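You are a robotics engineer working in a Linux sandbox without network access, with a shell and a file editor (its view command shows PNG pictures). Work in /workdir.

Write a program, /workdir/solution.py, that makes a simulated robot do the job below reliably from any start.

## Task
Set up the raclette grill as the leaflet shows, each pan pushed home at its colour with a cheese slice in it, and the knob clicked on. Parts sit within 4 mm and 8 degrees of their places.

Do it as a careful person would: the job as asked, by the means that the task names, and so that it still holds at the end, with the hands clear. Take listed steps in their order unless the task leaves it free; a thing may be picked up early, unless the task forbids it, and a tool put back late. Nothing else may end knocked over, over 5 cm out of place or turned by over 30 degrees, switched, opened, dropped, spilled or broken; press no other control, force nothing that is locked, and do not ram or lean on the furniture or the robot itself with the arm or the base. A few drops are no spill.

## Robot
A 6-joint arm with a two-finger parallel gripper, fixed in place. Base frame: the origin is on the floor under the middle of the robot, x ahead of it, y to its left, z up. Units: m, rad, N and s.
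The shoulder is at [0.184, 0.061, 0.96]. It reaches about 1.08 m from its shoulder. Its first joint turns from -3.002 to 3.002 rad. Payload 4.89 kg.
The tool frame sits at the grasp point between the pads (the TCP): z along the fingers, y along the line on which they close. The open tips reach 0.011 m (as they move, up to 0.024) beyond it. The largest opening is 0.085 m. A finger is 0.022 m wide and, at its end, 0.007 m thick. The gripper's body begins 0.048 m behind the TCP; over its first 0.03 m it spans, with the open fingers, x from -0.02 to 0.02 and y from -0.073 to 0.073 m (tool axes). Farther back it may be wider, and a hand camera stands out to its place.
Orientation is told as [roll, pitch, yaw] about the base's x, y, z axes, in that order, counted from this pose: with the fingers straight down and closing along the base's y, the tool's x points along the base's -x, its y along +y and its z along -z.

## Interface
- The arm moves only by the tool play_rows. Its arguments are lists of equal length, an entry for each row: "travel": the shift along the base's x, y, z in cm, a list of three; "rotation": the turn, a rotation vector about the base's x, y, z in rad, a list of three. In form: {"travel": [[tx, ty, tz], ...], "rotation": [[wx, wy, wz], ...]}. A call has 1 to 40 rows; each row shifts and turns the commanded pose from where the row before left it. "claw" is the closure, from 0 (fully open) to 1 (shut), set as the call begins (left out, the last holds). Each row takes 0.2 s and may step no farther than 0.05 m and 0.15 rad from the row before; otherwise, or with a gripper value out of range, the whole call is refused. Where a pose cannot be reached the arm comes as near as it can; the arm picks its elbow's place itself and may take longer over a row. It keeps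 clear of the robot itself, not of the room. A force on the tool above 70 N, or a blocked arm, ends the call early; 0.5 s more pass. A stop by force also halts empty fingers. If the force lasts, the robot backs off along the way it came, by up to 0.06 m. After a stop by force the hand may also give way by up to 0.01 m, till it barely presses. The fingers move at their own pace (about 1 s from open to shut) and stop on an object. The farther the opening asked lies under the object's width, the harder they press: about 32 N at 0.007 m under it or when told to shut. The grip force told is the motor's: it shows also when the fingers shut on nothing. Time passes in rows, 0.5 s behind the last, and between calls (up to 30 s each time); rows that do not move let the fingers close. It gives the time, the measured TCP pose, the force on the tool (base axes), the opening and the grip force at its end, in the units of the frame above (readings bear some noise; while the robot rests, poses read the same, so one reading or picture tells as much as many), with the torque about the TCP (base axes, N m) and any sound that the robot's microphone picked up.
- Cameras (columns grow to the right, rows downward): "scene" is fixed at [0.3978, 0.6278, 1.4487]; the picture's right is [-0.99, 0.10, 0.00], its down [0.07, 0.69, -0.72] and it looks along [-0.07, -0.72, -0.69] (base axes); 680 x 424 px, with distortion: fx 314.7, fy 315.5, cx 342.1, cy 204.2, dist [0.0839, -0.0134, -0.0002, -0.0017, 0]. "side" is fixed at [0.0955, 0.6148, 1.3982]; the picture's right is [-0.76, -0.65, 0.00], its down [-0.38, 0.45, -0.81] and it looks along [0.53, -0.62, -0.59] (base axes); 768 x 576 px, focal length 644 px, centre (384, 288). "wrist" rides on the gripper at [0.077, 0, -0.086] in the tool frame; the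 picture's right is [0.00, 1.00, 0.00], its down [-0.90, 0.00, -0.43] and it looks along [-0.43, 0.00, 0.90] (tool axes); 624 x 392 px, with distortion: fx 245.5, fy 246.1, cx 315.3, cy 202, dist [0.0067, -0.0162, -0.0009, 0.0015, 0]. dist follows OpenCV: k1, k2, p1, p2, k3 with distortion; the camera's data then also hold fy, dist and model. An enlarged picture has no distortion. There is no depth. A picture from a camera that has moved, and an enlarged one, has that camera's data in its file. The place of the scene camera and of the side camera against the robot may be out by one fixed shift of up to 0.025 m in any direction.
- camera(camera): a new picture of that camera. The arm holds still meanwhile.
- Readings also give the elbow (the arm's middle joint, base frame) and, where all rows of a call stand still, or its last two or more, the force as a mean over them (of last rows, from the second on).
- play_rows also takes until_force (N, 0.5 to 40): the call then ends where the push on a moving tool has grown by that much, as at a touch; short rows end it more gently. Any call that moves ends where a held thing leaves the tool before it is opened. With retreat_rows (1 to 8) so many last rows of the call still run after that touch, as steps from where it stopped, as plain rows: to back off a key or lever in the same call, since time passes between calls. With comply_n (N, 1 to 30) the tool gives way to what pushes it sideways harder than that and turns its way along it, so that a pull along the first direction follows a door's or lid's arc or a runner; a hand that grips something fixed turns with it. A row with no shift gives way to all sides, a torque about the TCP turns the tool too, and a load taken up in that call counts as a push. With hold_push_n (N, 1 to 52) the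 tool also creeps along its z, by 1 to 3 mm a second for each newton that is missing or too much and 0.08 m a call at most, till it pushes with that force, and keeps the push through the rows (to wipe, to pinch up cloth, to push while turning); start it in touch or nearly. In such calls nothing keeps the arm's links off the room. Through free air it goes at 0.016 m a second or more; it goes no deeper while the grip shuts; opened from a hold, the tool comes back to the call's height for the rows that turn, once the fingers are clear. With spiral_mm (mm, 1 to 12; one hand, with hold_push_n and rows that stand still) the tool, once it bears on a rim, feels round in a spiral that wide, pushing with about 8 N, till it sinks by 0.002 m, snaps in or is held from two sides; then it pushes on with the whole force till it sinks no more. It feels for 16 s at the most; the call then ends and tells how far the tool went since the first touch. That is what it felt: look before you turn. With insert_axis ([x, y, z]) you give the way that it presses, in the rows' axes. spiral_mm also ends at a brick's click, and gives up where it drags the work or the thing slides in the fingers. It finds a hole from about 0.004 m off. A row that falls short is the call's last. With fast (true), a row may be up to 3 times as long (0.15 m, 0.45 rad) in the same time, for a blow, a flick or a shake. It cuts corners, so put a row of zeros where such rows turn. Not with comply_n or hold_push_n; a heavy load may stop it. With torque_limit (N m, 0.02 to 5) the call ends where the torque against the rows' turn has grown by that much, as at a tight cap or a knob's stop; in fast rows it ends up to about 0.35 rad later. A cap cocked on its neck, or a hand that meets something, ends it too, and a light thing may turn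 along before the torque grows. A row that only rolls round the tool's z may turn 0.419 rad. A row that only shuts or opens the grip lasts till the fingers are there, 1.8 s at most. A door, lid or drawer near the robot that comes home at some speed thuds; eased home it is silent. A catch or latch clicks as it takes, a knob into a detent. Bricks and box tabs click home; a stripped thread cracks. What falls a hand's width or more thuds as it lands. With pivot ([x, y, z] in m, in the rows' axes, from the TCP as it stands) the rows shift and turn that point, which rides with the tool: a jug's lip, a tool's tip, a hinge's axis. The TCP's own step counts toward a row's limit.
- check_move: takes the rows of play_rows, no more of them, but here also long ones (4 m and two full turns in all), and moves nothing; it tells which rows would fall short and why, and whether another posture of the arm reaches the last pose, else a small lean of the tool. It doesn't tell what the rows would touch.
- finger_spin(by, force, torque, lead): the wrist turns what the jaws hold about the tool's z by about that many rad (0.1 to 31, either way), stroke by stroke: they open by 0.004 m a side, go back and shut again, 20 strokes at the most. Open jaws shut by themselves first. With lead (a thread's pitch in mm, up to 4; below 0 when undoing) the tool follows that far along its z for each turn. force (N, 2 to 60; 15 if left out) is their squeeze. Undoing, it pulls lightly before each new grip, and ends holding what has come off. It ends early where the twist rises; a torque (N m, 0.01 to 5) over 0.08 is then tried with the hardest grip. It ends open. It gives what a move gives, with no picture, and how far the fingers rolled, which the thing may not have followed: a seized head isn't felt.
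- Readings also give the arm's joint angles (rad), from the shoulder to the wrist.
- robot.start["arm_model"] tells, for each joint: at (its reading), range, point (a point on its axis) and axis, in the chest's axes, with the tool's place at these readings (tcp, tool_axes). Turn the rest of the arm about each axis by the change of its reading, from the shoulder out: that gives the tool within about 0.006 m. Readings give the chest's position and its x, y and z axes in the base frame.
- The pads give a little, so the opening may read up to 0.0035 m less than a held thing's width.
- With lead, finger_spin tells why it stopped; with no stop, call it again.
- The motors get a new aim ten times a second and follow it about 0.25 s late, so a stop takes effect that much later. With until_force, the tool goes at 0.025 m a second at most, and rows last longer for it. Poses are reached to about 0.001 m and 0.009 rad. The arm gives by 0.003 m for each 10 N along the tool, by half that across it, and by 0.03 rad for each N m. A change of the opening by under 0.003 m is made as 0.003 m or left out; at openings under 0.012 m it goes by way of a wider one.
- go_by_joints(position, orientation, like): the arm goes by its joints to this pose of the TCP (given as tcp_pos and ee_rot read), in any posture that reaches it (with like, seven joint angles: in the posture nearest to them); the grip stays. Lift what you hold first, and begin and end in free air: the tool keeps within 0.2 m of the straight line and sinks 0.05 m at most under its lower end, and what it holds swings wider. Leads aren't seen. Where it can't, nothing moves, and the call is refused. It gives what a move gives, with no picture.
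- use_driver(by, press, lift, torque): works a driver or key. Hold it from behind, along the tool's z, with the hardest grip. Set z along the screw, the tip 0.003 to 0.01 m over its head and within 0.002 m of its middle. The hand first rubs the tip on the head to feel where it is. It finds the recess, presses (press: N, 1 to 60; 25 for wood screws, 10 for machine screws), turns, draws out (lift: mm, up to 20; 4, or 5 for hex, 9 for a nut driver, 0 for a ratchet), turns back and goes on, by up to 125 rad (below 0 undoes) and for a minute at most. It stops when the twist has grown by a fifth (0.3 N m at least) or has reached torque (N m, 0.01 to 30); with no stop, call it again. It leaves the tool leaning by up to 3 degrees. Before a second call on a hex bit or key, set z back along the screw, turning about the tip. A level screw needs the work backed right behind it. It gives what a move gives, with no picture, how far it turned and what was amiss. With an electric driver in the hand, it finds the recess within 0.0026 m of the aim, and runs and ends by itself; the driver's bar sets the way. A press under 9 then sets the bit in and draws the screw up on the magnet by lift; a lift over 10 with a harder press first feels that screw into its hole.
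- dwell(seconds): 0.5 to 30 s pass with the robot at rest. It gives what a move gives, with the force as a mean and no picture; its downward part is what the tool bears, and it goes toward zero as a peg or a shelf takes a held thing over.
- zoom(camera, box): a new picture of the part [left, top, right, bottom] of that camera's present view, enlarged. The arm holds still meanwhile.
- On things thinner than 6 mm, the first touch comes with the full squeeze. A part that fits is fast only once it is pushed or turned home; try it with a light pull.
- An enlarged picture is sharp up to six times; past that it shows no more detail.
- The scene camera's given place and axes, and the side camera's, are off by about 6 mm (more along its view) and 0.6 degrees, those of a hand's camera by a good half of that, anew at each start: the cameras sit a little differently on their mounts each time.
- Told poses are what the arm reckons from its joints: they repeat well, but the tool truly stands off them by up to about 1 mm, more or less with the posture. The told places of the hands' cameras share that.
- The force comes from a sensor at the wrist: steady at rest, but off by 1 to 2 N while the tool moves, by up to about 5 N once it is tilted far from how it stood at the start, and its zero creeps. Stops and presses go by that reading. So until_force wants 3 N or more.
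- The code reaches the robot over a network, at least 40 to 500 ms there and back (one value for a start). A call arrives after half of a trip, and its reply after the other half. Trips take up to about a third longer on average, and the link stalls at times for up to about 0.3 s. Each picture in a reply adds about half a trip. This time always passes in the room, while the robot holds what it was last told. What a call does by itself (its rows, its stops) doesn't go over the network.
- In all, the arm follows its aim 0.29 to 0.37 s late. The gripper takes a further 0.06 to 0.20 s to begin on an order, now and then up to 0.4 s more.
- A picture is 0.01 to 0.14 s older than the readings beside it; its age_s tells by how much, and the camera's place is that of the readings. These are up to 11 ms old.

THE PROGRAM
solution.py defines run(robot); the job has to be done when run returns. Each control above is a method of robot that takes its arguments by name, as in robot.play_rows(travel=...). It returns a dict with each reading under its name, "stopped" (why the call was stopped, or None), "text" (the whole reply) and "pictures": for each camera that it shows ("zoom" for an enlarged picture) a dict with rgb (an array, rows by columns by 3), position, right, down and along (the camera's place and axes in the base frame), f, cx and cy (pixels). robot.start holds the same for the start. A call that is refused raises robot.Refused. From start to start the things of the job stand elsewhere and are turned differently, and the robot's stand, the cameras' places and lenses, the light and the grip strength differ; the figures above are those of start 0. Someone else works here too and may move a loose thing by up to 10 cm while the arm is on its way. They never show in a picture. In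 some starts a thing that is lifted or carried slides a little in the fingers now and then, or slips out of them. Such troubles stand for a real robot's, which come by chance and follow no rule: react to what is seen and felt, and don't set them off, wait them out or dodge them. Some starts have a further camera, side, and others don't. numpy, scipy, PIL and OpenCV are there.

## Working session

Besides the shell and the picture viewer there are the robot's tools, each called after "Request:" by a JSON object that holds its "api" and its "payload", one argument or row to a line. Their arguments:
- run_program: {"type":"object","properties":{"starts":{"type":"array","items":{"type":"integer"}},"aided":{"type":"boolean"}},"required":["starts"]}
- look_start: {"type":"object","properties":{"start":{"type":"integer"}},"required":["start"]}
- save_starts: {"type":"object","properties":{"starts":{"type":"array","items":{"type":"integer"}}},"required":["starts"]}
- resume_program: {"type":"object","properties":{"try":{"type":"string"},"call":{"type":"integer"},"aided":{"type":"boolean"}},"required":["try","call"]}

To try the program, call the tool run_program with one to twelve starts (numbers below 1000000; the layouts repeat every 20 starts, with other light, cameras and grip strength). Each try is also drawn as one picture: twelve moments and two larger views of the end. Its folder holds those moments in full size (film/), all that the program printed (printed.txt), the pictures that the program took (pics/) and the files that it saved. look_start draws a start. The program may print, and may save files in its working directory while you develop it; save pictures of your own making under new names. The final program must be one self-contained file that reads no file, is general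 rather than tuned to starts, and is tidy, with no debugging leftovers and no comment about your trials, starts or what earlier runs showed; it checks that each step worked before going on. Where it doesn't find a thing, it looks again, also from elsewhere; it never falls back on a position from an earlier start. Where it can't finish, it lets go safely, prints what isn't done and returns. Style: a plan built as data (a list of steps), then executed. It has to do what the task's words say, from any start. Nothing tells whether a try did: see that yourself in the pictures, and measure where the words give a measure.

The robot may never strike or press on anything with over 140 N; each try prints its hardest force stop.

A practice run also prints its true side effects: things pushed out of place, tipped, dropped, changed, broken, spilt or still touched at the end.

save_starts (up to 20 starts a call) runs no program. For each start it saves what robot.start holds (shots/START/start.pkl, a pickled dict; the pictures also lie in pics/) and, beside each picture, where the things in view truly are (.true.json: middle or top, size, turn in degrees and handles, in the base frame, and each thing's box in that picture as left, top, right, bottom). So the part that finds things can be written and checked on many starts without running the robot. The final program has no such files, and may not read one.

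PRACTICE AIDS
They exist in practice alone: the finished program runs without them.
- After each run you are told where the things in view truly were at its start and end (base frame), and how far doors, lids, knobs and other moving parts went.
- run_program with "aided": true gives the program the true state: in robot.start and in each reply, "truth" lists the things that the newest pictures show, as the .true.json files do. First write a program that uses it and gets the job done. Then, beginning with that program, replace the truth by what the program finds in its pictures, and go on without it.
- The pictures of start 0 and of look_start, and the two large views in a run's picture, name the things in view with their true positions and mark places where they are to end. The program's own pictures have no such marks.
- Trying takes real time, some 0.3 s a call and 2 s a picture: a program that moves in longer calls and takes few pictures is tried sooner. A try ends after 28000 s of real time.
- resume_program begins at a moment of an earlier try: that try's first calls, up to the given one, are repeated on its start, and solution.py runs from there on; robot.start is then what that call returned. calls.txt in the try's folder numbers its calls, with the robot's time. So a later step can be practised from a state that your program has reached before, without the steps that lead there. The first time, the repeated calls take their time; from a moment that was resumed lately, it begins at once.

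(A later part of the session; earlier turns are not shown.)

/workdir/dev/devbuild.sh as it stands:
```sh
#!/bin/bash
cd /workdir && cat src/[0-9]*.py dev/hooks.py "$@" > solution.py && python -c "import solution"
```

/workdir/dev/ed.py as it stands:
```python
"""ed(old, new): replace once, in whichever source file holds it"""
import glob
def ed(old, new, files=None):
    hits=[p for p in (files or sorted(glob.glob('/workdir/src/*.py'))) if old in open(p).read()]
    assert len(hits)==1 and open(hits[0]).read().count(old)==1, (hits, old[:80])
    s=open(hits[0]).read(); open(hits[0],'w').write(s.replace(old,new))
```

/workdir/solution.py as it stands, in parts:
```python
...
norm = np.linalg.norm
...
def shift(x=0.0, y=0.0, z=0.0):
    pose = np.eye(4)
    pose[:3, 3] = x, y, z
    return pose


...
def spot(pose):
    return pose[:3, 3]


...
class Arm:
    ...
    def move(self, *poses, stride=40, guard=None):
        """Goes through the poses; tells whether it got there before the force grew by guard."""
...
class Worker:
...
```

```bash
cd /workdir; cat src/40_arm.py src/10_geometry.py
```

```text
# ---------------------------------------------------------------- the arm

DOWN = turn(y=180)  # the tool with its fingers straight down


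class Trouble(Exception):
    """Something went otherwise than planned, and has to be looked at afresh."""


def wrist_middle(pose):
    """The tool's yaw at which the last joint is in the middle of its range."""
    x, y = spot(pose)[:2] - (60, 0)
    return np.degrees(np.arctan2(y, x) - np.arcsin(min(1, 133 / np.hypot(x, y))))


def bearing(pose):
    """A tool pose as position, yaw within the last joint's range, and lean about x and y."""
    z, w = Rotation.from_matrix((pose @ DOWN)[:3, :3]).as_quat()[2:]
    middle = wrist_middle(pose)
    yaw = middle + (np.degrees(2 * np.arctan2(z, w)) - middle + 180) % 360 - 180
    return np.r_[spot(pose), yaw, turn_of(turn(z=-yaw) @ pose @ DOWN)[:2]]


def strain(tool):
    """How awkward a tool pose is for a grip; endless where the hand leans or twists too far."""
    lean, twisted = slant(-tool[:3, 2]), abs(bearing(tool)[3] - wrist_middle(tool))
    return lean / 2 + twisted / 20 if lean < 52 and twisted < 160 else np.inf


def wrist(tool):
    """Bounds of the wrist and the forearm's end, which come low when the hand leans."""
    centre = moved(tool, (0, 0, -242))
    left = moved(turn(z=wrist_middle(shift(*centre))), (0, 1, 0))
    ahead = np.cross(tool[:3, 2], left)
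    joint = centre - 100 * ahead / norm(ahead)
    return [Solid(None, np.r_[HOUSING + joint, HOUSING + end]) for end in (centre, joint - 135 * left)]


def stance(x, y, z, yaw, roll=0.0, pitch=0.0):
    return shift(x, y, z) @ turn(z=yaw) @ turn(roll, pitch) @ DOWN


def path(poses, stride, swing):
    """The poses after the first, with more between them so that no step exceeds stride or swing."""
    steps = []
    for start, end in zip(map(bearing, poses), map(bearing, poses[1:])):
        count = int(max(norm((end - start)[:3]) / stride, norm((end - start)[3:]) / swing)) + 1
        steps += [stance(*between) for between in np.linspace(start, end, count + 1)[1:]]
    return steps


def rows(poses):
    pairs = list(zip(poses, poses[1:]))
    return dict(travel=[((spot(b) - spot(a)) / 10).tolist() for a, b in pairs],
                rotation=[np.radians(turn_of(b @ inv(a))).tolist() for a, b in pairs])


class Arm:
    def __init__(self, robot):
        self.robot, self.snaps, self.mount, self.gains = robot, 0, np.eye(4), None
        self.still_holds = lambda: False  # asked when the robot reports that a held thing has left
        self.read(robot.start)
        self.lens = (robot.start["pictures"] if "wrist" in robot.start["pictures"]
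                     else robot.camera(camera="wrist")["pictures"])["wrist"]
        self.eye = inv(self.pose) @ camera_pose(self.lens)

    def read(self, reply):
        roll, pitch, yaw = np.degrees(reply["ee_rot"])
        self.pose = shift(*1000 * np.array(reply["tcp_pos"])) @ turn(z=yaw) @ turn(y=pitch) @ turn(x=roll) @ DOWN
        self.opening, self.burden = 1000 * reply["opening"], -reply["wrist_force"][2]
        self.snaps += any("heard" in line and "snap" in line for line in reply["text"].splitlines())
        return reply["stopped"] or ""

    def body(self, opening=None):
        return HAND + CAMERA + fingers(round(self.opening if opening is None else opening))

    @property
    def pads(self):
        """The middle of the pads, with y along their line of closing and x level."""
        pose = self.pose @ shift(z=12)
        level = np.cross(pose[:3, 1], (0, 0, 1))
        pose[:3, 0], pose[:3, 2] = level / norm(level), np.cross(level / norm(level), pose[:3, 1])
        return pose

    def reaches(self, poses):
        for stride in (30, 45, 70, 110, 200):
            steps = [self.pose] + path([self.pose, *poses], stride, stride / 4)
            if len(steps) <= 41:
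                break
        try:
            return "every row is in reach" in self.robot.check_move(**rows(steps))["text"]
        except self.robot.Refused:
            return False

    def move(self, *poses, stride=40, guard=None):
        """Goes through the poses; tells whether it got there before the force grew by guard."""
        stops = [self.pose] + [pose for pose in poses for _ in range(2)]  # a still row keeps each corner sharp
        steps = [self.pose] + path(stops, stride, np.clip(stride / 4, 1, 7.5))
        options = {"until_force": guard} if guard else {}
        while len(steps) > 1:
            stopped = self.read(self.robot.play_rows(**rows(steps[:41]), **options))
            if not stopped:
                steps = steps[40:]
            elif "left the tool" in stopped:
                if not self.still_holds():
                    raise Trouble("it slipped out of the fingers")
                nearest = np.argmin([norm(bearing(step) - bearing(self.pose)) for step in steps[:41]])
                steps = [self.pose] + path([self.pose, *steps[nearest + 1:]], stride, 7.5)
            elif guard:
                return False
            else:
                raise Trouble(stopped)
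        if norm(spot(self.pose) - spot(poses[-1])) > 10:
            raise Trouble("the arm fell short")
        return True

    def grip(self, opening):
        if min(opening, self.opening) < 84:
            claw = float(np.clip(1 - opening / 85, 0, 1))
            self.read(self.robot.play_rows(travel=[[0, 0, 0]], rotation=[[0, 0, 0]], claw=claw))

    def click(self):
        """Presses what it holds down, feeling round for the seat, and tells whether it was heard to snap on."""
        before = self.snaps
        self.read(self.robot.play_rows(**rows([self.pose] * 6), hold_push_n=28, spiral_mm=4, insert_axis=[0, 0, -1]))
        return self.snaps > before

    def rest(self):
        self.read(self.robot.dwell(seconds=0.8))

    def view(self, points):
        """A picture from where the hand stands, enlarged to the points."""
        self.rest()
        local = moved(inv(self.pose @ self.eye @ self.mount), points)
        size = np.array(self.lens["rgb"].shape[1::-1])
        pixels = self.lens["f"] * local[:, :2] / np.maximum(local[:, 2:], 1) + (self.lens["cx"], self.lens["cy"])
        low, high = pixels.min(axis=0).clip(0, size), pixels.max(axis=0).clip(0, size)
        half = size / 2 * np.clip(max((high - low) / size), 1 / 5, 1)
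        middle = ((low + high) / 2).clip(half, size - half)
        box = np.int32(np.r_[middle - half, middle + half]).tolist()
        picture = self.robot.zoom(camera="wrist", box=box)["pictures"]["zoom"]
        self.pose = camera_pose(picture) @ inv(self.eye)
        if self.gains is None:
            self.gains = white_balance(picture["rgb"])
        return View(picture, self.pose, self.opening, self.mount, self.gains)


"""Sets up the raclette grill as its leaflet shows.

Every part is found by fitting its outline in pictures of the wrist camera, looked at again in
the fingers, eased into its place under a force guard, and checked there by picture.
Lengths are in mm and angles in degrees; a pose is a 4 x 4 matrix.
"""
import copy
import itertools
from contextlib import suppress
from dataclasses import dataclass, field, replace
from functools import lru_cache

import cv2
import numpy as np
from scipy.spatial import ConvexHull
from scipy.spatial.transform import Rotation

inv = np.linalg.inv
norm = np.linalg.norm


# ---------------------------------------------------------------- poses and solids

def shift(x=0.0, y=0.0, z=0.0):
    pose = np.eye(4)
    pose[:3, 3] = x, y, z
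    return pose


def turn(x=0.0, y=0.0, z=0.0):
    """The turn by the rotation vector (x, y, z)."""
    pose = np.eye(4)
    pose[:3, :3] = Rotation.from_rotvec([x, y, z], degrees=True).as_matrix()
    return pose


def turn_of(pose):
    return Rotation.from_matrix(pose[:3, :3]).as_rotvec(degrees=True)


def spot(pose):
    return pose[:3, 3]


def moved(pose, points):
    return np.asarray(points, float) @ pose[:3, :3].T + pose[:3, 3]


def heading(pose):
    return np.degrees(np.arctan2(pose[1, 0], pose[0, 0]))


def slant(direction):
    """The angle between a unit vector and straight up."""
    return np.degrees(np.arccos(np.clip(direction[2], -1, 1)))


class Solid:
    """A convex piece of one colour (None: it only hides and obstructs)."""

    def __init__(self, colour, points):
        hull = ConvexHull(points)
        self.colour = colour
        self.points = hull.points[hull.vertices]
        self.planes = np.unique(hull.equations.round(5), axis=0)
        self.middle = (self.points.min(0) + self.points.max(0)) / 2
        self.radius = norm(self.points - self.middle, axis=1).max()

    def at(self, pose):
        solid = copy.copy(self)
        solid.points, solid.middle = moved(pose, self.points), moved(pose, self.middle)
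        solid.planes = self.planes @ inv(pose)
        return solid

    def distance(self, points):
        """A lower bound of each point's distance, negative inside."""
        return (points @ self.planes[:, :3].T + self.planes[:, 3]).max(axis=1)

    def gap(self, other):
        """A lower bound of the gap to another solid, negative where they overlap."""
        return max((b.points @ a.planes[:, :3].T + a.planes[:, 3]).min(axis=0).max()
                   for a, b in ((self, other), (other, self)))

    def hides(self, eye, points, margin, beyond=1.0):
        """Whether the sight lines from eye to points pass through the solid grown by margin."""
        start = self.planes[:, :3] @ eye + self.planes[:, 3] - margin
        rate = (points - eye) @ self.planes[:, :3].T
        crossing = -start / np.where(rate == 0, 1e-9, rate)
        enter = np.where(rate < 0, crossing, 0).max(axis=1)
        leave = np.where(rate >= 0, crossing, beyond).min(axis=1)
        return enter < leave


class Hollow(Solid):
    """The outside of a vessel: it has an outline, but hides nothing by itself."""

    def hides(self, eye, points, margin, beyond=1.0):
        return np.zeros(len(points), bool)


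def block(colour, xs, ys, zs, corner=0.0, edge=0.0):
    """A box whose upright corners and whose level edges are rounded by these radii."""
    corner = max(corner, edge)
    arc = np.radians(np.linspace(0, 90, 7 if corner > 8 else 3))
    points = []
    for lean in np.radians([0, 45, 90] if edge else [0]):
        reach, rise = corner - edge * (1 - np.cos(lean)), edge * (1 - np.sin(lean))
        for i, j, z in itertools.product((0, 1), (0, 1), (zs[0] + rise, zs[1] - rise)):
            points += [(xs[i] + (2 * i - 1) * (reach * np.cos(a) - corner),
                        ys[j] + (2 * j - 1) * (reach * np.sin(a) - corner), z) for a in arc]
    return Solid(colour, np.array(points))


def lathed(*profile):
    """Points on circles about the z axis, one for each (radius, z)."""
    return np.array([(radius * np.cos(a), radius * np.sin(a), z)
                     for a in np.radians(range(0, 360, 12)) for radius, z in profile])


def about(middle, size):
    return middle - size / 2, middle + size / 2


def clear(body, poses, obstacles, margin):
    """Whether the body keeps the margin from all obstacles at each of the poses."""
    middles, radii = np.reshape([o.middle for o in obstacles], (-1, 3)), np.array([o.radius for o in obstacles])
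    for pose, solid in itertools.product(poses, body):
        solid = solid.at(pose)
        near = np.flatnonzero(norm(middles - solid.middle, axis=1) < radii + solid.radius + margin)
        if any(solid.gap(obstacles[i]) < margin for i in near):
            return False
    return True
```

```bash
cd /workdir; cat dev/x9.py; cat dev/hooks.py | head -150; grep -h "2/12N TOUCH" runs/0[23]*/printed.txt | head
```

```text
# experiment: forced drops of two slices, two pans, one plate and the knob; no scrapers
_D['cap'] = 4000
_X = dict(rng=None, seen={})
_mp = make_plan
def make_plan(*a):
    return _mp(*a)
_travel = Scene.travel
def _tr(self, *targets):
    load = [p for p in self.parts if p.base is self.arm]
    if _X['rng'] is None:
        _X['rng'] = r = np.random.default_rng(int(self.arm.lens['rgb'].sum())); _X['at'] = dict(slice=r.permutation(4)[:2], pan=r.permutation(4)[:2], plate=[r.integers(2)], knob=[0], scraper=[])
    if load and _sys._getframe(1).f_code.co_name == 'carry':
        k = load[0].name.split()[-1]; L = _X['seen'].setdefault(k, [])
        if load[0] not in L:
            L.append(load[0])
            if len(L)-1 in _X['at'][k]:
                way = next(filter(None, map(self.route, targets))); st = path([self.arm.pose]+way, 25, 6); n = _X['rng'].integers(1, len(st))
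                self.arm.read(self.arm.robot.play_rows(**rows(([self.arm.pose]+st[:n])[:41]))); op = self.arm.opening
                self.arm.grip(op+10); self.arm.grip(op if k == 'slice' else 0)
                print('    DROP', load[0].name, n, '/', len(st), load[0].middle.round())
                if not self.arm.still_holds(): raise Trouble('it slipped out of the fingers')
    return _travel(self, *targets)
Scene.travel = _tr
_co = Worker.carry_out
def _carry_out(self, plan, tries): return _co(self, plan[:11], tries)
Worker.carry_out = _carry_out


# ======== development hooks (not part of the final program)
import pickle as _pk, time as _tm, traceback as _tb, sys as _sys
np.set_printoptions(precision=1, suppress=True, linewidth=200)
_D = dict(n=0, truth=None, t=0, fits=[], sup=[], all={}, cap=2600, t0=None)
class _Cap(BaseException): pass
_read = Arm.read
def _r(self, reply):
    if reply.get('truth'): _D['truth'] = reply['truth']
    _D['t'] = reply['time']; _D['F'] = reply['wrist_force']; _D['G'] = reply['gripper_force']; _D['text'] = reply['text']; s = _read(self, reply)
    for l in reply['text'].splitlines():
        if 'heard' in l or 'out of reach' in l: print(f"      ! {_D['t']:.0f}s", l[:150])
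    if s and 'changed by as much' not in s: print(f"      ! {_D['t']:.0f}s stopped", s[:120], spot(self.pose))
    if _D['t'] > _D['cap']: raise _Cap()
    return s
Arm.read = _r
_view = Arm.view
def _v(self, points):
    v = _view(self, points)
    _D['n'] += 1; v.n = _D['n']; v.truth = _D['truth']
    _pk.dump(dict(rgb=cv2.imencode('.jpg', np.uint8(_D['rgb']), [1, 97, cv2.IMWRITE_JPEG_SAMPLING_FACTOR, 0x111111])[1], told=v.told, tool=v.tool, opening=v.opening, mount=v.mount, f=v.focal, c=v.centre, truth=v.truth), open(f'v{v.n:03d}.pk', 'wb'))
    return v
Arm.view = _v
_vi = View.__init__
def _vinit(self, picture, *a): _D['rgb'] = picture['rgb']; _vi(self, picture, *a)
View.__init__ = _vinit
def _nm(part): return {'cheese slice': 'slice'}.get(part.name, part.name.split()[0])
def _err(part, truth):
    c = part.middle + (0, 0, -2)*np.array(part.name == 'grill'); T = [t for t in (truth or []) if _nm(part) in t['name']]
    if not T: return ''
    t = min(T, key=lambda t: norm(1000*np.array(t['centre'])-c)); q = part.pose
    return f"err {c-1000*np.array(t['centre'])} yaw {(heading(q)-t['yaw']+45)%90-45:.1f} tilt {slant(q[:3,2]):.1f}/{t['tilt']}"
_fit = fit
def fit(*a, **k):
    q, s = _fit(*a, **k); _D['sup'].append((s, q))
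    if _sys._getframe(1).f_code.co_name == 'shows': print(f'    shows sup {s:.2f} at', spot(q).round())
    return q, s
def _pack(screens, c): return [([(x.colour, x.points, isinstance(x, Hollow)) for x in sh], p) for sh, p in screens if norm(spot(p)-c) < 250]
_refit = Scene.refit
def _rf(self, part, views, *spreads, **k):
    _D['sup'] = []; prior, c = part.pose, part.middle; ok = _refit(self, part, views, *spreads, **k); who = _sys._getframe(1).f_code.co_name
    F = views[-1].tool[:3, :3] if who == 'holds' else np.eye(3); S = [s for s, q in _D['sup']]
    used = [i for i, (s, q) in enumerate(_D['sup']) if np.allclose(q, part.pose, atol=1e-6)]
    if who != 'find_laid_out': print(f"    {'fit' if ok else 'FAIL'} {who} {_nm(part)} v{[v.n for v in views]} sup {S[0]:.2f}" + (f"->{S[used[0]]:.2f}#{used[0]}" if used and used[0] else f"(max {max(S):.2f})" if not ok else '') + f" d {(part.middle-c)@F} {turn_of(part.pose@inv(prior))@F} {_err(part, views[-1].truth)}")
    _D['fits'].append(dict(who=who, name=_nm(part), v=[v.n for v in views], prior=prior, pose=part.pose if ok else max(_D['sup'], key=lambda x: x[0])[1], ok=ok, sup=max(S), spreads=spreads, frame=k.get('frame'), credit=k.get('credit', 0), screens=_pack(self.screens(part), c)))
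    return ok
Scene.refit = _rf
_tumble = Scene.tumble
def _tu(self, part, views, support):
    c = part.middle; r = _tumble(self, part, views, support)
    if r != support:
        print(f'    tumble {support:.2f}->{r:.2f}', part.middle.round(), (part.middle-c).round(), 'up', part.pose[2, :3].round(2)); _D['fits'][-1].update(pose=part.pose, ok=True, sup=r)
    return r
Scene.tumble = _tu
_cand = Scene.candidates
def _cd(self, views, part, *a):
    _D['sup'] = []; r = _cand(self, views, part, *a); who = _sys._getframe(1).f_code.co_name
    if who == 'search':
        print(f"    candidates {part.name} v{[v.n for v in views]}", [(round(float(s), 2), spot(q).round().tolist(), round(slant(q[:3, 2]))) for s, q in sorted(_D['sup'], key=lambda x: -x[0])[:3]],
              'truth', [(t['centre'], t['yaw'], t['tilt']) for t in (views[0].truth or []) if _nm(part) in t['name']])
        for s, q in sorted(_D['sup'], key=lambda x: -x[0])[:1]: _D['fits'].append(dict(who=who, name=_nm(part), v=[v.n for v in views], prior=q, pose=q, ok=True, sup=s, spreads=[LEVEL], frame=None, credit=0, screens=_pack(self.screens(part), spot(q))))
    if who == 'find_laid_out': _D.setdefault('st', {}).setdefault(id(part), []).append(round(float(r[0][0]), 2) if r else 0)
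    return r
Scene.candidates = _cd
_move = Arm.move
def _m(self, *poses, **k):
    ok = _move(self, *poses, **k)
    if k.get('guard') and (not ok or k['stride'] <= 1 or k['guard'] > 10): print(f"    move {k['stride']}/{k['guard']}N {'free' if ok else 'TOUCH'} short {spot(self.pose)-spot(poses[-1])} F {_D['F']} op {self.opening:.1f} g {_D['G']}")
    return ok
Arm.move = _m
_click = Arm.click
def _cl(self):
    a = spot(self.pose).copy(); t = _D['t']; r = _click(self); print('    click', r, spot(self.pose)-a, f"{_D['t']-t:.1f}s F", _D['F'], ' | '.join(l for l in _D['text'].splitlines() if 'went' in l or 'felt' in l or 'spiral' in l)[:300]); return r
Arm.click = _cl
_lift = Worker.lift
def _l(self, part):
    rest = Arm.rest
    def r(s): rest(s); print(f'    weight {s.burden-self.unladen:.1f} op {s.opening:.1f} g {_D["G"]}')
    Arm.rest = r
    try: _lift(self, part)
    finally: Arm.rest = rest
Worker.lift = _l
_attempt = Worker.attempt
def _p(self, step):
    print(f"[{_D['t']:.0f}s] {step.words} try {step.tries+1}"); _attempt(self, step)
    if step.part.known and step.base.known:
        e = min([inv(step.goal) @ step.part.pose @ t for t in step.part.kind.twins], key=lambda e: norm(turn_of(e))); print('    DONE' if step.done else '    UNDONE', spot(e), turn_of(e))
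Worker.attempt = _p
_choose = Worker.choose
def _c(self, step, pose):
    global clear
    cl, rc, log = clear, Arm.reaches, []
    def c2(*a): r = cl(*a); log.append(('pick' if len(a[1]) > 1 else 'put', r)); return r
    def r2(s, p): r = rc(s, p); log.append(('reach', r)); return r
    clear, Arm.reaches = c2, r2
    try: r = _choose(self, step, pose)
    finally: clear, Arm.reaches = cl, rc
    who = _sys._getframe(1).f_code.co_name
    if who in ('detours', 'drags'):
        _D['det'] = _D.get('det', 0)+1
        if not r and _D['det'] <= 0: print('    detour no way', step.aside, {k: log.count(k) for k in set(log)})
        return r
    if not r and step.aside and who == 'advance': return r
    if not r: _D['det'] = 0; print('    no way', {k: log.count(k) for k in set(log)}, step.part.middle.round(), step.part.pose[:3, 1].round(2), step.part.pose[:3, 2].round(2)); return r
    if who == 'advance': return r
    pass; print('    choose' + ' ASIDE'*step.aside, step.kind.grasps.index(r[0]), 'pick', bearing(step.part.pose@r[1]@r[0].tool).round(), 'put', bearing(step.goal@r[2]@r[0].tool).round(), r[3]); return r
Worker.choose = _c
_drag = Worker.drag
def _dg(self, part, way, places):
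    rest = Arm.rest; F = []
    def r(s): rest(s); F.append(round(-s.burden, 1))
    Arm.rest = r
    try: _drag(self, part, way, places)
    finally: Arm.rest = rest; print('    drag', way.round(), F)
Worker.drag = _dg
_stock = Scene.take_stock
def _s(self):
    _D['st'] = {}; _D['all'] = {}; _stock(self)
    print(f"[{_D['t']:.0f}s] mount", spot(self.arm.mount), turn_of(self.arm.mount), 'grill', spot(self.grill.pose), round(heading(self.grill.pose), 1), 'trays', [(spot(t).round(), round(heading(t), 1)) for t in self.trays])
    for p in self.parts:
        e = _err(p, list(_D['all'].values())) if p.known else 'MISSING'
        if p.laid_out: print('  stock', p.name, _D['st'].get(id(p)), p.middle.round() if p.known else '', round(heading(p.pose)) if p.known else '', e)
Scene.take_stock = _s
_run = run
class _Spy:
    def __init__(s, r): s.__dict__['r'] = r
    def __getattr__(s, k): return getattr(s.r, k)
    def zoom(s, **k):
        o = s.r.zoom(**k); _D['truth'] = o.get('truth'); _D['all'].update({(t['name'], tuple(t['centre'])): t for t in _D['truth'] or []}); return o
def run(robot):
    try: _run(_Spy(robot))
    except BaseException: print(_tb.format_exc())
    _pk.dump(_D['fits'], open('fits.pk', 'wb')); print('end', _D['t'], 'cpu', _tm.process_time(), '\n'*3000)
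    move 2/12N TOUCH short [-0.   0.2  4.8] F [-0.8, 0.5, -1.5] op 11.8 g 24.9
```

```bash
cd /workdir; cat src/60_scene.py
```

```text
# ---------------------------------------------------------------- the table and what lies on it

TABLE_HEIGHT = 740  # roughly; the grill's pose gives it exactly
SEARCH_SWINGS = (35, 120)  # from the front, and then from behind
CLEAR_FIT = 0.7     # the support beyond which no better fit is sought


def grid(middle, radius, grain):
    steps = np.arange(-radius, radius, grain)
    return np.stack(np.meshgrid(steps, steps, [0.0]), axis=-1).reshape(-1, 3) + middle


def patch(middle, depth, width):
    return middle + np.array(list(itertools.product((-depth, depth), (-width, width), (0, 50))))


def apart(shape, a, b):
    """The farthest that a corner of the shape at one pose lies from those at the other."""
    corners = np.vstack([solid.points[::4] for solid in shape[:2]])
    every = np.vstack([solid.points for solid in shape[:2]])
    return norm(moved(a, corners)[:, None] - moved(b, every), axis=2).min(axis=1).max()


def distinct(shape, poses, gap, count):
    kept = []
    for pose in poses:
        if len(kept) < count and all(apart(shape, pose, other) > gap for other in kept):
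            kept.append(pose)
    return kept


def at_height(pose, height):
    return shift(z=height - pose[2, 3]) @ pose


def lowered(steps, floor, free):
    """The bends of a way let down as far as it is free, so that a load never has far to fall."""
    lows = []
    for step in steps:
        while step[2, 3] - 10 >= floor - 0.1 and free(shift(z=-10) @ step):
            step = shift(z=-10) @ step
        lows.append(step[2, 3])
    steps = [at_height(step, max(lows[max(0, n - 1):n + 2])) for n, step in enumerate(steps)]
    bends = norm(np.diff([bearing(step) for step in steps], 2, axis=0), axis=1) > 0.01
    return list(itertools.compress(steps, [True, *bends, True]))


def solids(things):
    return [solid.at(pose) for shape, pose in things for solid in shape if solid.colour != "line"]


class Scene:
    def __init__(self, arm):
        self.arm, self.grill, self.table = arm, Part("grill", GRILL_KIND), None
        self.parts, self.trays, self.holders = [], [], []
        self.ghosts = {}  # where each lost part and its riders were last, kept clear of until it is found

    def known(self):
        return [part for part in [self.grill, *self.parts] if part.known]

    def riders(self, base):
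        return [part for part in self.known() if part.rides(base)]

    def screens(self, part):
        return [(other.kind.shape, other.pose) for other in self.known() if other is not part] + self.holders

    def obstacles(self, without=()):
        things = [(part.kind.shape, part.pose) for part in self.known() if part not in without]
        trays = [(TRAY[1:] + TRAY_RIMS, tray) for tray in self.trays]
        return solids(itertools.chain(things, *self.ghosts.values(), trays, self.holders, [(ROOM, self.table)]))

    def lose(self, part):
        if part.known:
            self.ghosts.setdefault(part, [(each.kind.shape, each.pose) for each in (part, *self.riders(part))])
        part.set(None)
        part.doubtful = True

    def confirm(self, part):
        self.ghosts.pop(part, None)
        part.doubtful = False

    def over_table(self, points, margin=0):
        return (abs(moved(inv(self.table), points)[..., :2]) + margin < (650, 260)).all(axis=-1)

    def ground(self, points):
        """The points that are over the table, set on the table, a tray or the grill."""
        points = points.copy()
        points[:, 2] = self.table[2, 3]
        tops = [(tray, (160, 118), 6) for tray in self.trays] + [(self.grill.pose, (172, 56), 79)] * self.grill.known
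        for pose, half, height in tops:
            points[(abs(moved(inv(pose), points)[:, :2]) < half).all(axis=1), 2] += height
        return points[self.over_table(points)]

    # ---- getting about

    def clear_ways(self, target):
        """Ways to the target that are clear of everything, the lowest first. A load may go round what is much higher."""
        start, load = self.arm.pose, self.riders(self.arm)
        carried = solids([(part.kind.shape, inv(start) @ part.pose) for part in load])
        body, obstacles = self.arm.body() + carried, self.obstacles(load)
        overhang = max((norm((part.surround(0) - spot(start))[:, :2], axis=1).max() for part in load), default=0)
        sagged = shift(z=-7 - 0.22 * overhang)  # a load may slide down and droop in the fingers

        def free(pose):
            return clear(carried, [sagged @ pose], obstacles, 9) and clear(body, [pose], obstacles, 9)

        if not clear(body, [target], obstacles, 2):
            return
        axes = self.grill.pose[:3, :2].T if load else []
        corners = [[shift(*axis * (axis @ (spot(start) - spot(target)))) @ target] for axis in axes]
        heights = min(start[2, 3], target[2, 3]) + np.arange(0, 330, 10 if load else 20)
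        for height, between in sorted(itertools.product(heights, [[], *corners]), key=lambda way: way[0] + 35 * len(way[1])):
            way = [at_height(start, max(height, start[2, 3])), *[at_height(corner, height) for corner in between],
                   at_height(target, height if load else max(height, target[2, 3]))]
            steps = path(way, 15, 8)
            if all(map(free, steps)) and clear(body, path([way[-1], target], 15, 8), obstacles, 2):
                if load:
                    yield lowered(way[:1] + steps, heights[0], free) + [target]
                yield way + [target]

    def route(self, target):
        """The lowest clear way to the target that is within reach, if there is one."""
        if abs(bearing(target)[3] - wrist_middle(target)) < 165:
            for refusals, way in enumerate(itertools.islice(self.clear_ways(target), 24)):
                if self.arm.reaches(way):
                    return way
                if not refusals and not self.arm.reaches([target]):
                    break
        return None

    def travel(self, *targets):
        """Goes to the first of the targets that it can get to."""
        way = next(filter(None, map(self.route, targets)), None)
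        if way is None:
            raise Trouble("there is no clear way")
        self.arm.move(*way, stride=25 if self.riders(self.arm) else 40)

    def look(self, points, distance, swing, pitch=-12):
        """Points the hand at the points, its camera swung aside from the robot's side, and takes a picture."""
        middle = (points.min(axis=0) + points.max(axis=0)) / 2
        yaw = np.degrees(np.arctan2(middle[1], middle[0]))
        self.travel(*[stance(*middle, yaw + swing * share, 0, lean) @ shift(z=-distance - more)
                      for more, share, lean in itertools.product((0, 60), (1, 0.5), (pitch, 0, 15, -35))])
        return self.arm.view(points)

    def overview(self, x, y, yaw):
        """A picture of the whole table from above (x, y), and the points on the table that it is to show."""
        self.arm.move(at_height(self.arm.pose, max(self.arm.pose[2, 3], TABLE_HEIGHT + 300)),
                      stance(x, y, TABLE_HEIGHT + 400, yaw, 0, 12))
        points = grid((x, y, TABLE_HEIGHT if self.table is None else self.table[2, 3]), 600, GRILL_KIND.grain)
        points = points[abs(points[:, 0] - x) < 250]
        return self.arm.view(points), points

    # ---- finding things

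    def survey(self):
        """Finds the grill, and calibrates the camera on it."""
        for vantage in ((560, 50, 0), (480, 200, 25), (480, -100, -25), (650, 50, 0)):
            view, points = self.overview(*vantage)
            for _, pose in self.candidates([view], self.grill, points, GRILL_KIND.rests)[:1]:
                self.grill.set(pose)
                self.table = shift(*spot(pose)) @ turn(z=-90)
                views = [self.look(self.grill.surround(15), 220, swing, 0) for swing in (0, 60, -60)]
                views += [self.look(patch(moved(pose, (end * 155, 0, 40)), 70, 45), 130, end * swing, pitch)
                          for end in (-1, 1) for swing, pitch in ((70, -20), (0, 15), (-70, -20))]
                self.arm.mount, pose = calibrate(views, pose)
                self.grill.set(pose)
                self.table = at_height(self.table, pose[2, 3])
                if all(self.shows(self.grill, [view]) for view in views):
                    self.grill.doubtful = self.grill.laid_out = False
                    return views
            self.grill.set(None)
            self.table, self.arm.mount = None, SAME
        raise Trouble("the grill is not to be seen")

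    def take_stock(self):
        """Finds the trays at both sides of the grill, and on them the parts that still lie as laid out."""
        parts, sights = [part for part in self.parts if part.laid_out], []
        view, points = self.overview(*np.clip(spot(self.table)[:2], (500, -100), (650, 250)), 0)
        self.trays = []
        for side in (-1, 1):
            beside = points[side * moved(inv(self.table), points)[:, 0] > 250]
            found = [tray for _, tray in self.candidates([view], Part("tray", TRAY_KIND), beside, TRAY_KIND.rests)[:1]]
            self.trays += found
            middle = spot(found[0]) if found else moved(self.table, (side * 335, 0, 0))
            sights.append((middle, [self.look(patch(middle, 150, 110), 200, side * swing) for swing in (-35, 35)]))
        if len(self.trays) == 2 and parts == self.parts:  # the leaflet stands midway behind the trays
            self.table[:2, 3] = np.mean(self.trays, axis=0)[:2, 3]
        self.holders = []
        for part in parts:
            self.lose(part)
        for _, views in sights:
            self.blank_known(views)
        for part in parts:
            self.find_laid_out(part, sights)
        for kind in (SLICE_KIND, SCRAPER_KIND):  # like parts are used from the nearest on
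            row = [part for part in parts if part.kind is kind]
            poses = sorted((part.pose for part in row if part.known), key=lambda pose: pose[0, 3])
            for part, pose in itertools.zip_longest(row, poses):
                part.set(pose)
        for part in parts:
            if part.known:
                self.confirm(part)

    def find_laid_out(self, part, sights):
        kind, found = part.kind, []
        for middle, views in sights:
            ground = self.ground(grid(middle, 165, kind.grain))
            found += [(support, pose, views) for support, pose in self.candidates(
                views, part, ground[abs(ground[:, 1] - middle[1]) < 125], kind.rests, kind.holder)]
        if found:
            _, pose, views = max(found, key=lambda item: item[0])
            part.set(pose)
            if kind.holder:  # holders stand square on their tray, whose turn is the easier to see
                tray = min(self.trays, key=lambda tray: norm(spot(tray) - part.middle), default=pose)
                angle = (heading(tray) - heading(pose) + 45) % 90 - 45
                part.set(shift(*part.middle) @ turn(z=angle) @ shift(*-part.middle) @ pose)
                self.holders.append((kind.holder, part.pose))
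                self.refit(part, views, NEARLY[:5] + (0.2,))
            for view in views:
                view.blank(kind.shape, part.pose)

    def blank_known(self, views):
        for view, part in itertools.product(views, self.known()):
            if not part.doubtful:
                view.blank(part.kind.shape, part.pose)

    def candidates(self, views, part, ground, rests, holder=()):
        """Where the pictures may show the part: (support, pose), the best first."""
        shape, grain = [*part.kind.shape, *holder], part.kind.grain

        def refined(poses):
            fits = [fit(views, shape, pose, LEVEL, None, self.screens(part), (2 * grain, 1.5 * grain) + REACHES) for pose in poses]
            return sorted([(support, pose) for pose, support in fits], key=lambda item: -item[0])

        rough = [pose for view in views for pose in distinct(shape, rough_poses(view, shape, rests, ground, grain), 5 * grain, 4)]
        found = refined(distinct(shape, rough, grain, 8))
        for _ in range(2):  # parallel edges can hold a fit beside the true place, so the best is tried from all round
            if found and 0.25 < found[0][0] < 0.6:
                found = refined([found[0][1]] + [shift(*moved(turn(z=angle), (2.5 * grain, 0, 0))) @ found[0][1]
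                                                 for angle in range(0, 360, 60)])[:1] + found[1:]
        return [(support, pose) for support, pose in found if support > 0.7 * part.kind.least_support]

    def shows(self, part, views):
        """Whether the pictures show the part right where it is thought to be."""
        _, support = fit(views, part.shape, part.pose, STEADY, None, self.screens(part), FINE, credit=5)
        return support > part.kind.least_support

    def refit(self, part, views, *spreads, frame=None, credit=0):
        """Corrects the part's pose if the pictures bear it out, and tells how well they do, or else 0.

        The larger a correction, the more clearly it has to fit better.
        """
        frame = shift(*part.middle) @ turn(z=heading(part.pose)) if frame is None else frame
        starts = [(spreads[0], np.zeros(6), FINE)]
        for spread in spreads:
            offsets = [side * step for step in np.diag(spread) if step.max() >= 3 for side in (1.5, -1.5)]
            starts += [(spread, offset, REACHES) for offset in [np.zeros(6), *offsets]]
        shape, fits = part.shape, []
        for spread, offset, reaches in starts:
            start = frame @ twist(offset) @ inv(frame) @ part.pose
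            pose, support = fit(views, shape, start, spread, frame, self.screens(part), reaches, credit)
            fits.append((support - min(0.18, 0.03 * apart(shape, part.pose, pose)), support, pose))
            if fits[-1][0] > CLEAR_FIT:
                break
        _, support, pose = max(fits, key=lambda item: item[0])
        if support < part.kind.least_support:
            return 0
        part.set(pose, part.base)
        return support

    def tumble(self, part, views, support):
        """Tries a fallen part rolled, tipped, nearer and farther, and takes a pose that fits clearly better."""
        centre, screens = shift(*moved(inv(part.pose), part.middle)), self.screens(part)
        turns = [SAME, turn(y=180), turn(z=90), *[turn(*side * angles) for angles in np.diag((20, 20, 45)) for side in (1, -1)]]
        best, pose = 0, part.pose
        for _ in range(5):
            sights = [spot(pose @ centre) - spot(view.camera) for view in views]
            shifts = [SAME] + [shift(*depth * sight / norm(sight)) for sight in sights for depth in (-12, 12)]
            starts = [along @ pose @ centre @ about_middle for along in shifts for about_middle in turns]
            fits = [fit(views, part.shape, start @ inv(centre), TUMBLED, start, screens) for start in starts]
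            better = [item for item in fits if item[1] > best + 0.02 and (item[1] < 0.5 or self.has_room(part, item[0]))]
            pose, best = max(better, key=lambda item: item[1], default=(pose, best))
            if not better or not 0.25 < best < CLEAR_FIT:
                break
        if best < max(CLEAR_FIT - 0.05, support + 0.08):
            return support
        part.set(pose)
        return best

    def study(self, part, spreads, swings=(-45, 45)):
        """Looks closely from two sides at where the part should be, and tells whether it is there."""
        views = [self.look(part.surround(30), 110, swing) for swing in swings]
        if part.base is not None and not self.refit(part.base, views, STEADY, credit=20):
            part.base.doubtful = True
        support = self.refit(part, views, *spreads)
        if support < CLEAR_FIT and part.kind.strays and part.base is None and not part.laid_out:
            support = self.tumble(part, views, support)
        if not support:
            return False
        for rider in self.parts:
            if rider.base is part and rider.doubtful:
                rider.doubtful = not self.refit(rider, views, NEARLY, SEATED, credit=10)
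        return True

    def has_room(self, part, pose):
        """Whether the part can be at the pose, and not inside another thing."""
        others = solids([(other.kind.shape, other.pose) for other in self.known()
                         if not (other.doubtful or other is part or other.rides(part))])
        others += solids([(TRAY[1:], tray) for tray in self.trays] + [(ROOM[:1], self.table)])
        return clear(part.kind.shape, [pose], [solid for solid in others if not isinstance(solid, Hollow)], -4)

    def search(self, part):
        """Looks for a lost part round its last place, and then all over the table."""
        kind = part.kind
        places = [moved(self.table, (x, y, 0)) for x in (-540, -335, -110, 110, 335, 540) for y in (-110, 60)]
        self.lose(part)
        if part in self.ghosts:
            last = spot(at_height(self.ghosts[part][0][1], self.table[2, 3]))
            places = [last] + sorted(places, key=lambda place: norm(place - last))
        for swing, middle in itertools.product(SEARCH_SWINGS[part.searches:][:1], places):
            with suppress(Trouble):
                views = [self.look(patch(middle, 130, 130), 180, side * swing) for side in (-1, 1)]
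                self.blank_known(views)
                ground = self.ground(grid(middle, 150, kind.grain))
                found = self.candidates(views, part, ground, [*kind.rests, *kind.strays])
                for pose in [pose for _, pose in found if self.has_room(part, shift(z=10) @ pose)][:2]:
                    part.set(pose)
                    if self.study(part, (LEVEL, kind.tilted)) and self.has_room(part, part.pose):
                        return self.confirm(part)
            self.lose(part)
        part.searches += 1
        raise Trouble(f"the {part.name} is not to be seen")

    def locate(self, part):
        """Makes sure of where the part is."""
        if part.doubtful:
            self.arm.grip(85)
            spreads = (NEARLY, SEATED if part.base else LEVEL, part.kind.tilted)
            if part.known and any(self.study(part, spreads, swings) for swings in ((-45, 45), (80, 10))):
                self.confirm(part)
            elif part.laid_out:
                self.take_stock()
            if part.doubtful:
                part.laid_out = False
                self.search(part)

    def inspect(self):
        """Looks the grill over, and doubts each part on it that does not show where it was left."""
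        self.arm.grip(85)
        views = [self.look(self.grill.surround(50), 180, swing, 0) for swing in (-45, 45)]
        self.grill.doubtful = not self.refit(self.grill, views, STEADY)
        for part in self.parts:
            part.doubtful |= part.base is self.grill and not self.shows(part, views)
```

```bash
cd /workdir/dev; cp -r ../src /tmp/src_bak_0510; cat > /tmp/e1.py <<'EOF'
from ed import ed
ed('''            if not self.arm.move(shift(*lack) @ target, stride=leg.stride, guard=leg.guard):
                short = spot(self.arm.pose) - spot(target) - lack
                if norm(short) > leg.slack:
                    self.arm.move(*reversed(trail), stride=5, guard=10)
                    return False
                lack[2] += short[2]
''','''            touched = not self.arm.move(shift(*lack) @ target, stride=leg.stride, guard=leg.guard)
            short = spot(self.arm.pose) - spot(target) - lack
            if norm(short) > leg.slack and (touched or short[2] > PERCHED):
                self.arm.move(*reversed(trail), stride=5, guard=10)
                return False
            lack[2] += touched * short[2]
''')
ed('''SOFT_SQUEEZE = 4.5
''','''SOFT_SQUEEZE = 4.5
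PERCHED = 1.7   # held up by more than this, a part rides on an edge
''')
ed("outward, backward), 2, 12, 5) for","outward, backward), 2, 12, 2) for")
EOF
PYTHONPATH=. python /tmp/e1.py; cat > x13.py <<'EOF'

# experiment: plates only, aimed 3.2 mm toward the middle
_pkind = plate_kind
def plate_kind(shape, side):
    k = _pkind(shape, side)
    for leg in k.way_in: leg.end = shift(-3.2 * side) @ leg.end
    return k
_co = Worker.carry_out
def _carry_out(self, plan, tries): return _co(self, plan[8:10], tries)
Worker.carry_out = _carry_out
EOF
cd ..; dev/devbuild.sh dev/x13.py; python -m py_compile solution.py && echo ok
```

```text
ok
```

Request:
{"api": "run_program", "payload": {
  "starts": [172,166]
}}

```text
start 172: the program ran to its end; ended at 800 s after 392 calls; force stops 0; side effects: none; picture: runs/034_start172/film.png
truly, at the start (base frame, m): raclette grill middle [0.503, 0.04, 0.784], turned -90.0 degrees; red raclette pan middle [0.379, 0.325, 0.755], turned 0.0 degrees; yellow raclette pan middle [0.458, 0.325, 0.755], turned 0.0 degrees; green raclette pan middle [0.537, 0.325, 0.755], turned 0.0 degrees; blue raclette pan middle [0.616, 0.325, 0.755], turned 0.0 degrees; raclette slice middle [0.393, 0.447, 0.771], turned -90.0 degrees; raclette slice middle [0.603, 0.447, 0.771], turned -90.0 degrees; raclette slice middle [0.463, 0.447, 0.771], turned -90.0 degrees; raclette slice middle [0.533, 0.447, 0.771], turned -90.0 degrees; ribbed plate middle [0.548, -0.25, 0.76], turned -90.0 degrees; pancake plate middle [0.412, -0.276, 0.76], turned 89.0 degrees; cheese scraper middle [0.562, -0.373, 0.802], turned -90.0 degrees; cheese scraper middle [0.506, -0.373, 0.802], turned -90.0 degrees; cheese scraper middle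 [0.45, -0.373, 0.802], turned -90.0 degrees; cheese scraper middle [0.394, -0.373, 0.802], turned -90.0 degrees; heat knob middle [0.623, -0.37, 0.756], turned -90.0 degrees
truly, at the end (base frame, m): raclette grill middle [0.503, 0.04, 0.784], turned -90.0 degrees; red raclette pan middle [0.379, 0.325, 0.755], turned 0.0 degrees; yellow raclette pan middle [0.458, 0.325, 0.755], turned 0.0 degrees; green raclette pan middle [0.537, 0.325, 0.755], turned 0.0 degrees; blue raclette pan middle [0.616, 0.325, 0.755], turned 0.0 degrees; raclette slice middle [0.393, 0.447, 0.771], turned -90.0 degrees; raclette slice middle [0.603, 0.447, 0.771], turned -90.0 degrees; raclette slice middle [0.463, 0.447, 0.771], turned -90.0 degrees; raclette slice middle [0.533, 0.447, 0.771], turned -90.0 degrees; ribbed plate middle [0.504, 0.108, 0.83], turned -90.0 degrees; pancake plate middle [0.504, -0.029, 0.83], turned -90.0 degrees; cheese scraper middle [0.562, -0.373, 0.802], turned -90.0 degrees; cheese scraper middle [0.506, -0.373, 0.802], turned -90.0 degrees; cheese scraper middle [0.45, -0.373, 0.802], turned -90.0 degrees; cheese scraper middle [0.394, -0.373, 0.802], turned -90.0 degrees; heat knob middle [0.623, -0.37, 0.756], turned -90.0 degrees

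start 166: the program ran to its end; ended at 406 s after 205 calls; force stops 0; side effects: none; picture: runs/034_start166/film.png
truly, at the start (base frame, m): raclette grill middle [0.676, 0.043, 0.784], turned -89.0 degrees; red raclette pan middle [0.579, 0.325, 0.755], turned 0.0 degrees; yellow raclette pan middle [0.658, 0.325, 0.755], turned 0.0 degrees; green raclette pan middle [0.737, 0.325, 0.755], turned 0.0 degrees; blue raclette pan middle [0.816, 0.325, 0.755], turned 0.0 degrees; raclette slice middle [0.593, 0.447, 0.771], turned -90.0 degrees; raclette slice middle [0.803, 0.447, 0.771], turned -90.0 degrees; raclette slice middle [0.663, 0.447, 0.771], turned -90.0 degrees; raclette slice middle [0.733, 0.447, 0.771], turned -90.0 degrees; ribbed plate middle [0.748, -0.25, 0.76], turned -90.0 degrees; pancake plate middle [0.611, -0.25, 0.76], turned -90.0 degrees; cheese scraper middle [0.762, -0.373, 0.802], turned -90.0 degrees; cheese scraper middle [0.706, -0.373, 0.802], turned -90.0 degrees; cheese scraper middle [0.65, -0.373, 0.802], turned -90.0 degrees; cheese scraper middle [0.594, -0.373, 0.802], turned -90.0 degrees; heat knob middle [0.823, -0.37, 0.756], turned -90.0 degrees
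truly, at the end (base frame, m): raclette grill middle [0.676, 0.043, 0.784], turned -89.0 degrees; red raclette pan middle [0.579, 0.325, 0.755], turned 0.0 degrees; yellow raclette pan middle [0.658, 0.325, 0.755], turned 0.0 degrees; green raclette pan middle [0.737, 0.325, 0.755], turned 0.0 degrees; blue raclette pan middle [0.816, 0.325, 0.755], turned 0.0 degrees; raclette slice middle [0.593, 0.447, 0.771], turned -90.0 degrees; raclette slice middle [0.803, 0.447, 0.771], turned -90.0 degrees; raclette slice middle [0.663, 0.447, 0.771], turned -90.0 degrees; raclette slice middle [0.733, 0.447, 0.771], turned -90.0 degrees; ribbed plate middle [0.675, 0.114, 0.828], turned -89.0 degrees; pancake plate middle [0.678, -0.025, 0.828], turned -89.0 degrees; cheese scraper middle [0.762, -0.373, 0.802], turned -90.0 degrees; cheese scraper middle [0.706, -0.373, 0.802], turned -90.0 degrees; cheese scraper middle [0.65, -0.373, 0.802], turned -90.0 degrees; cheese scraper middle [0.594, -0.373, 0.802], turned -90.0 degrees; heat knob middle [0.823, -0.37, 0.756], turned -90.0 degrees
```

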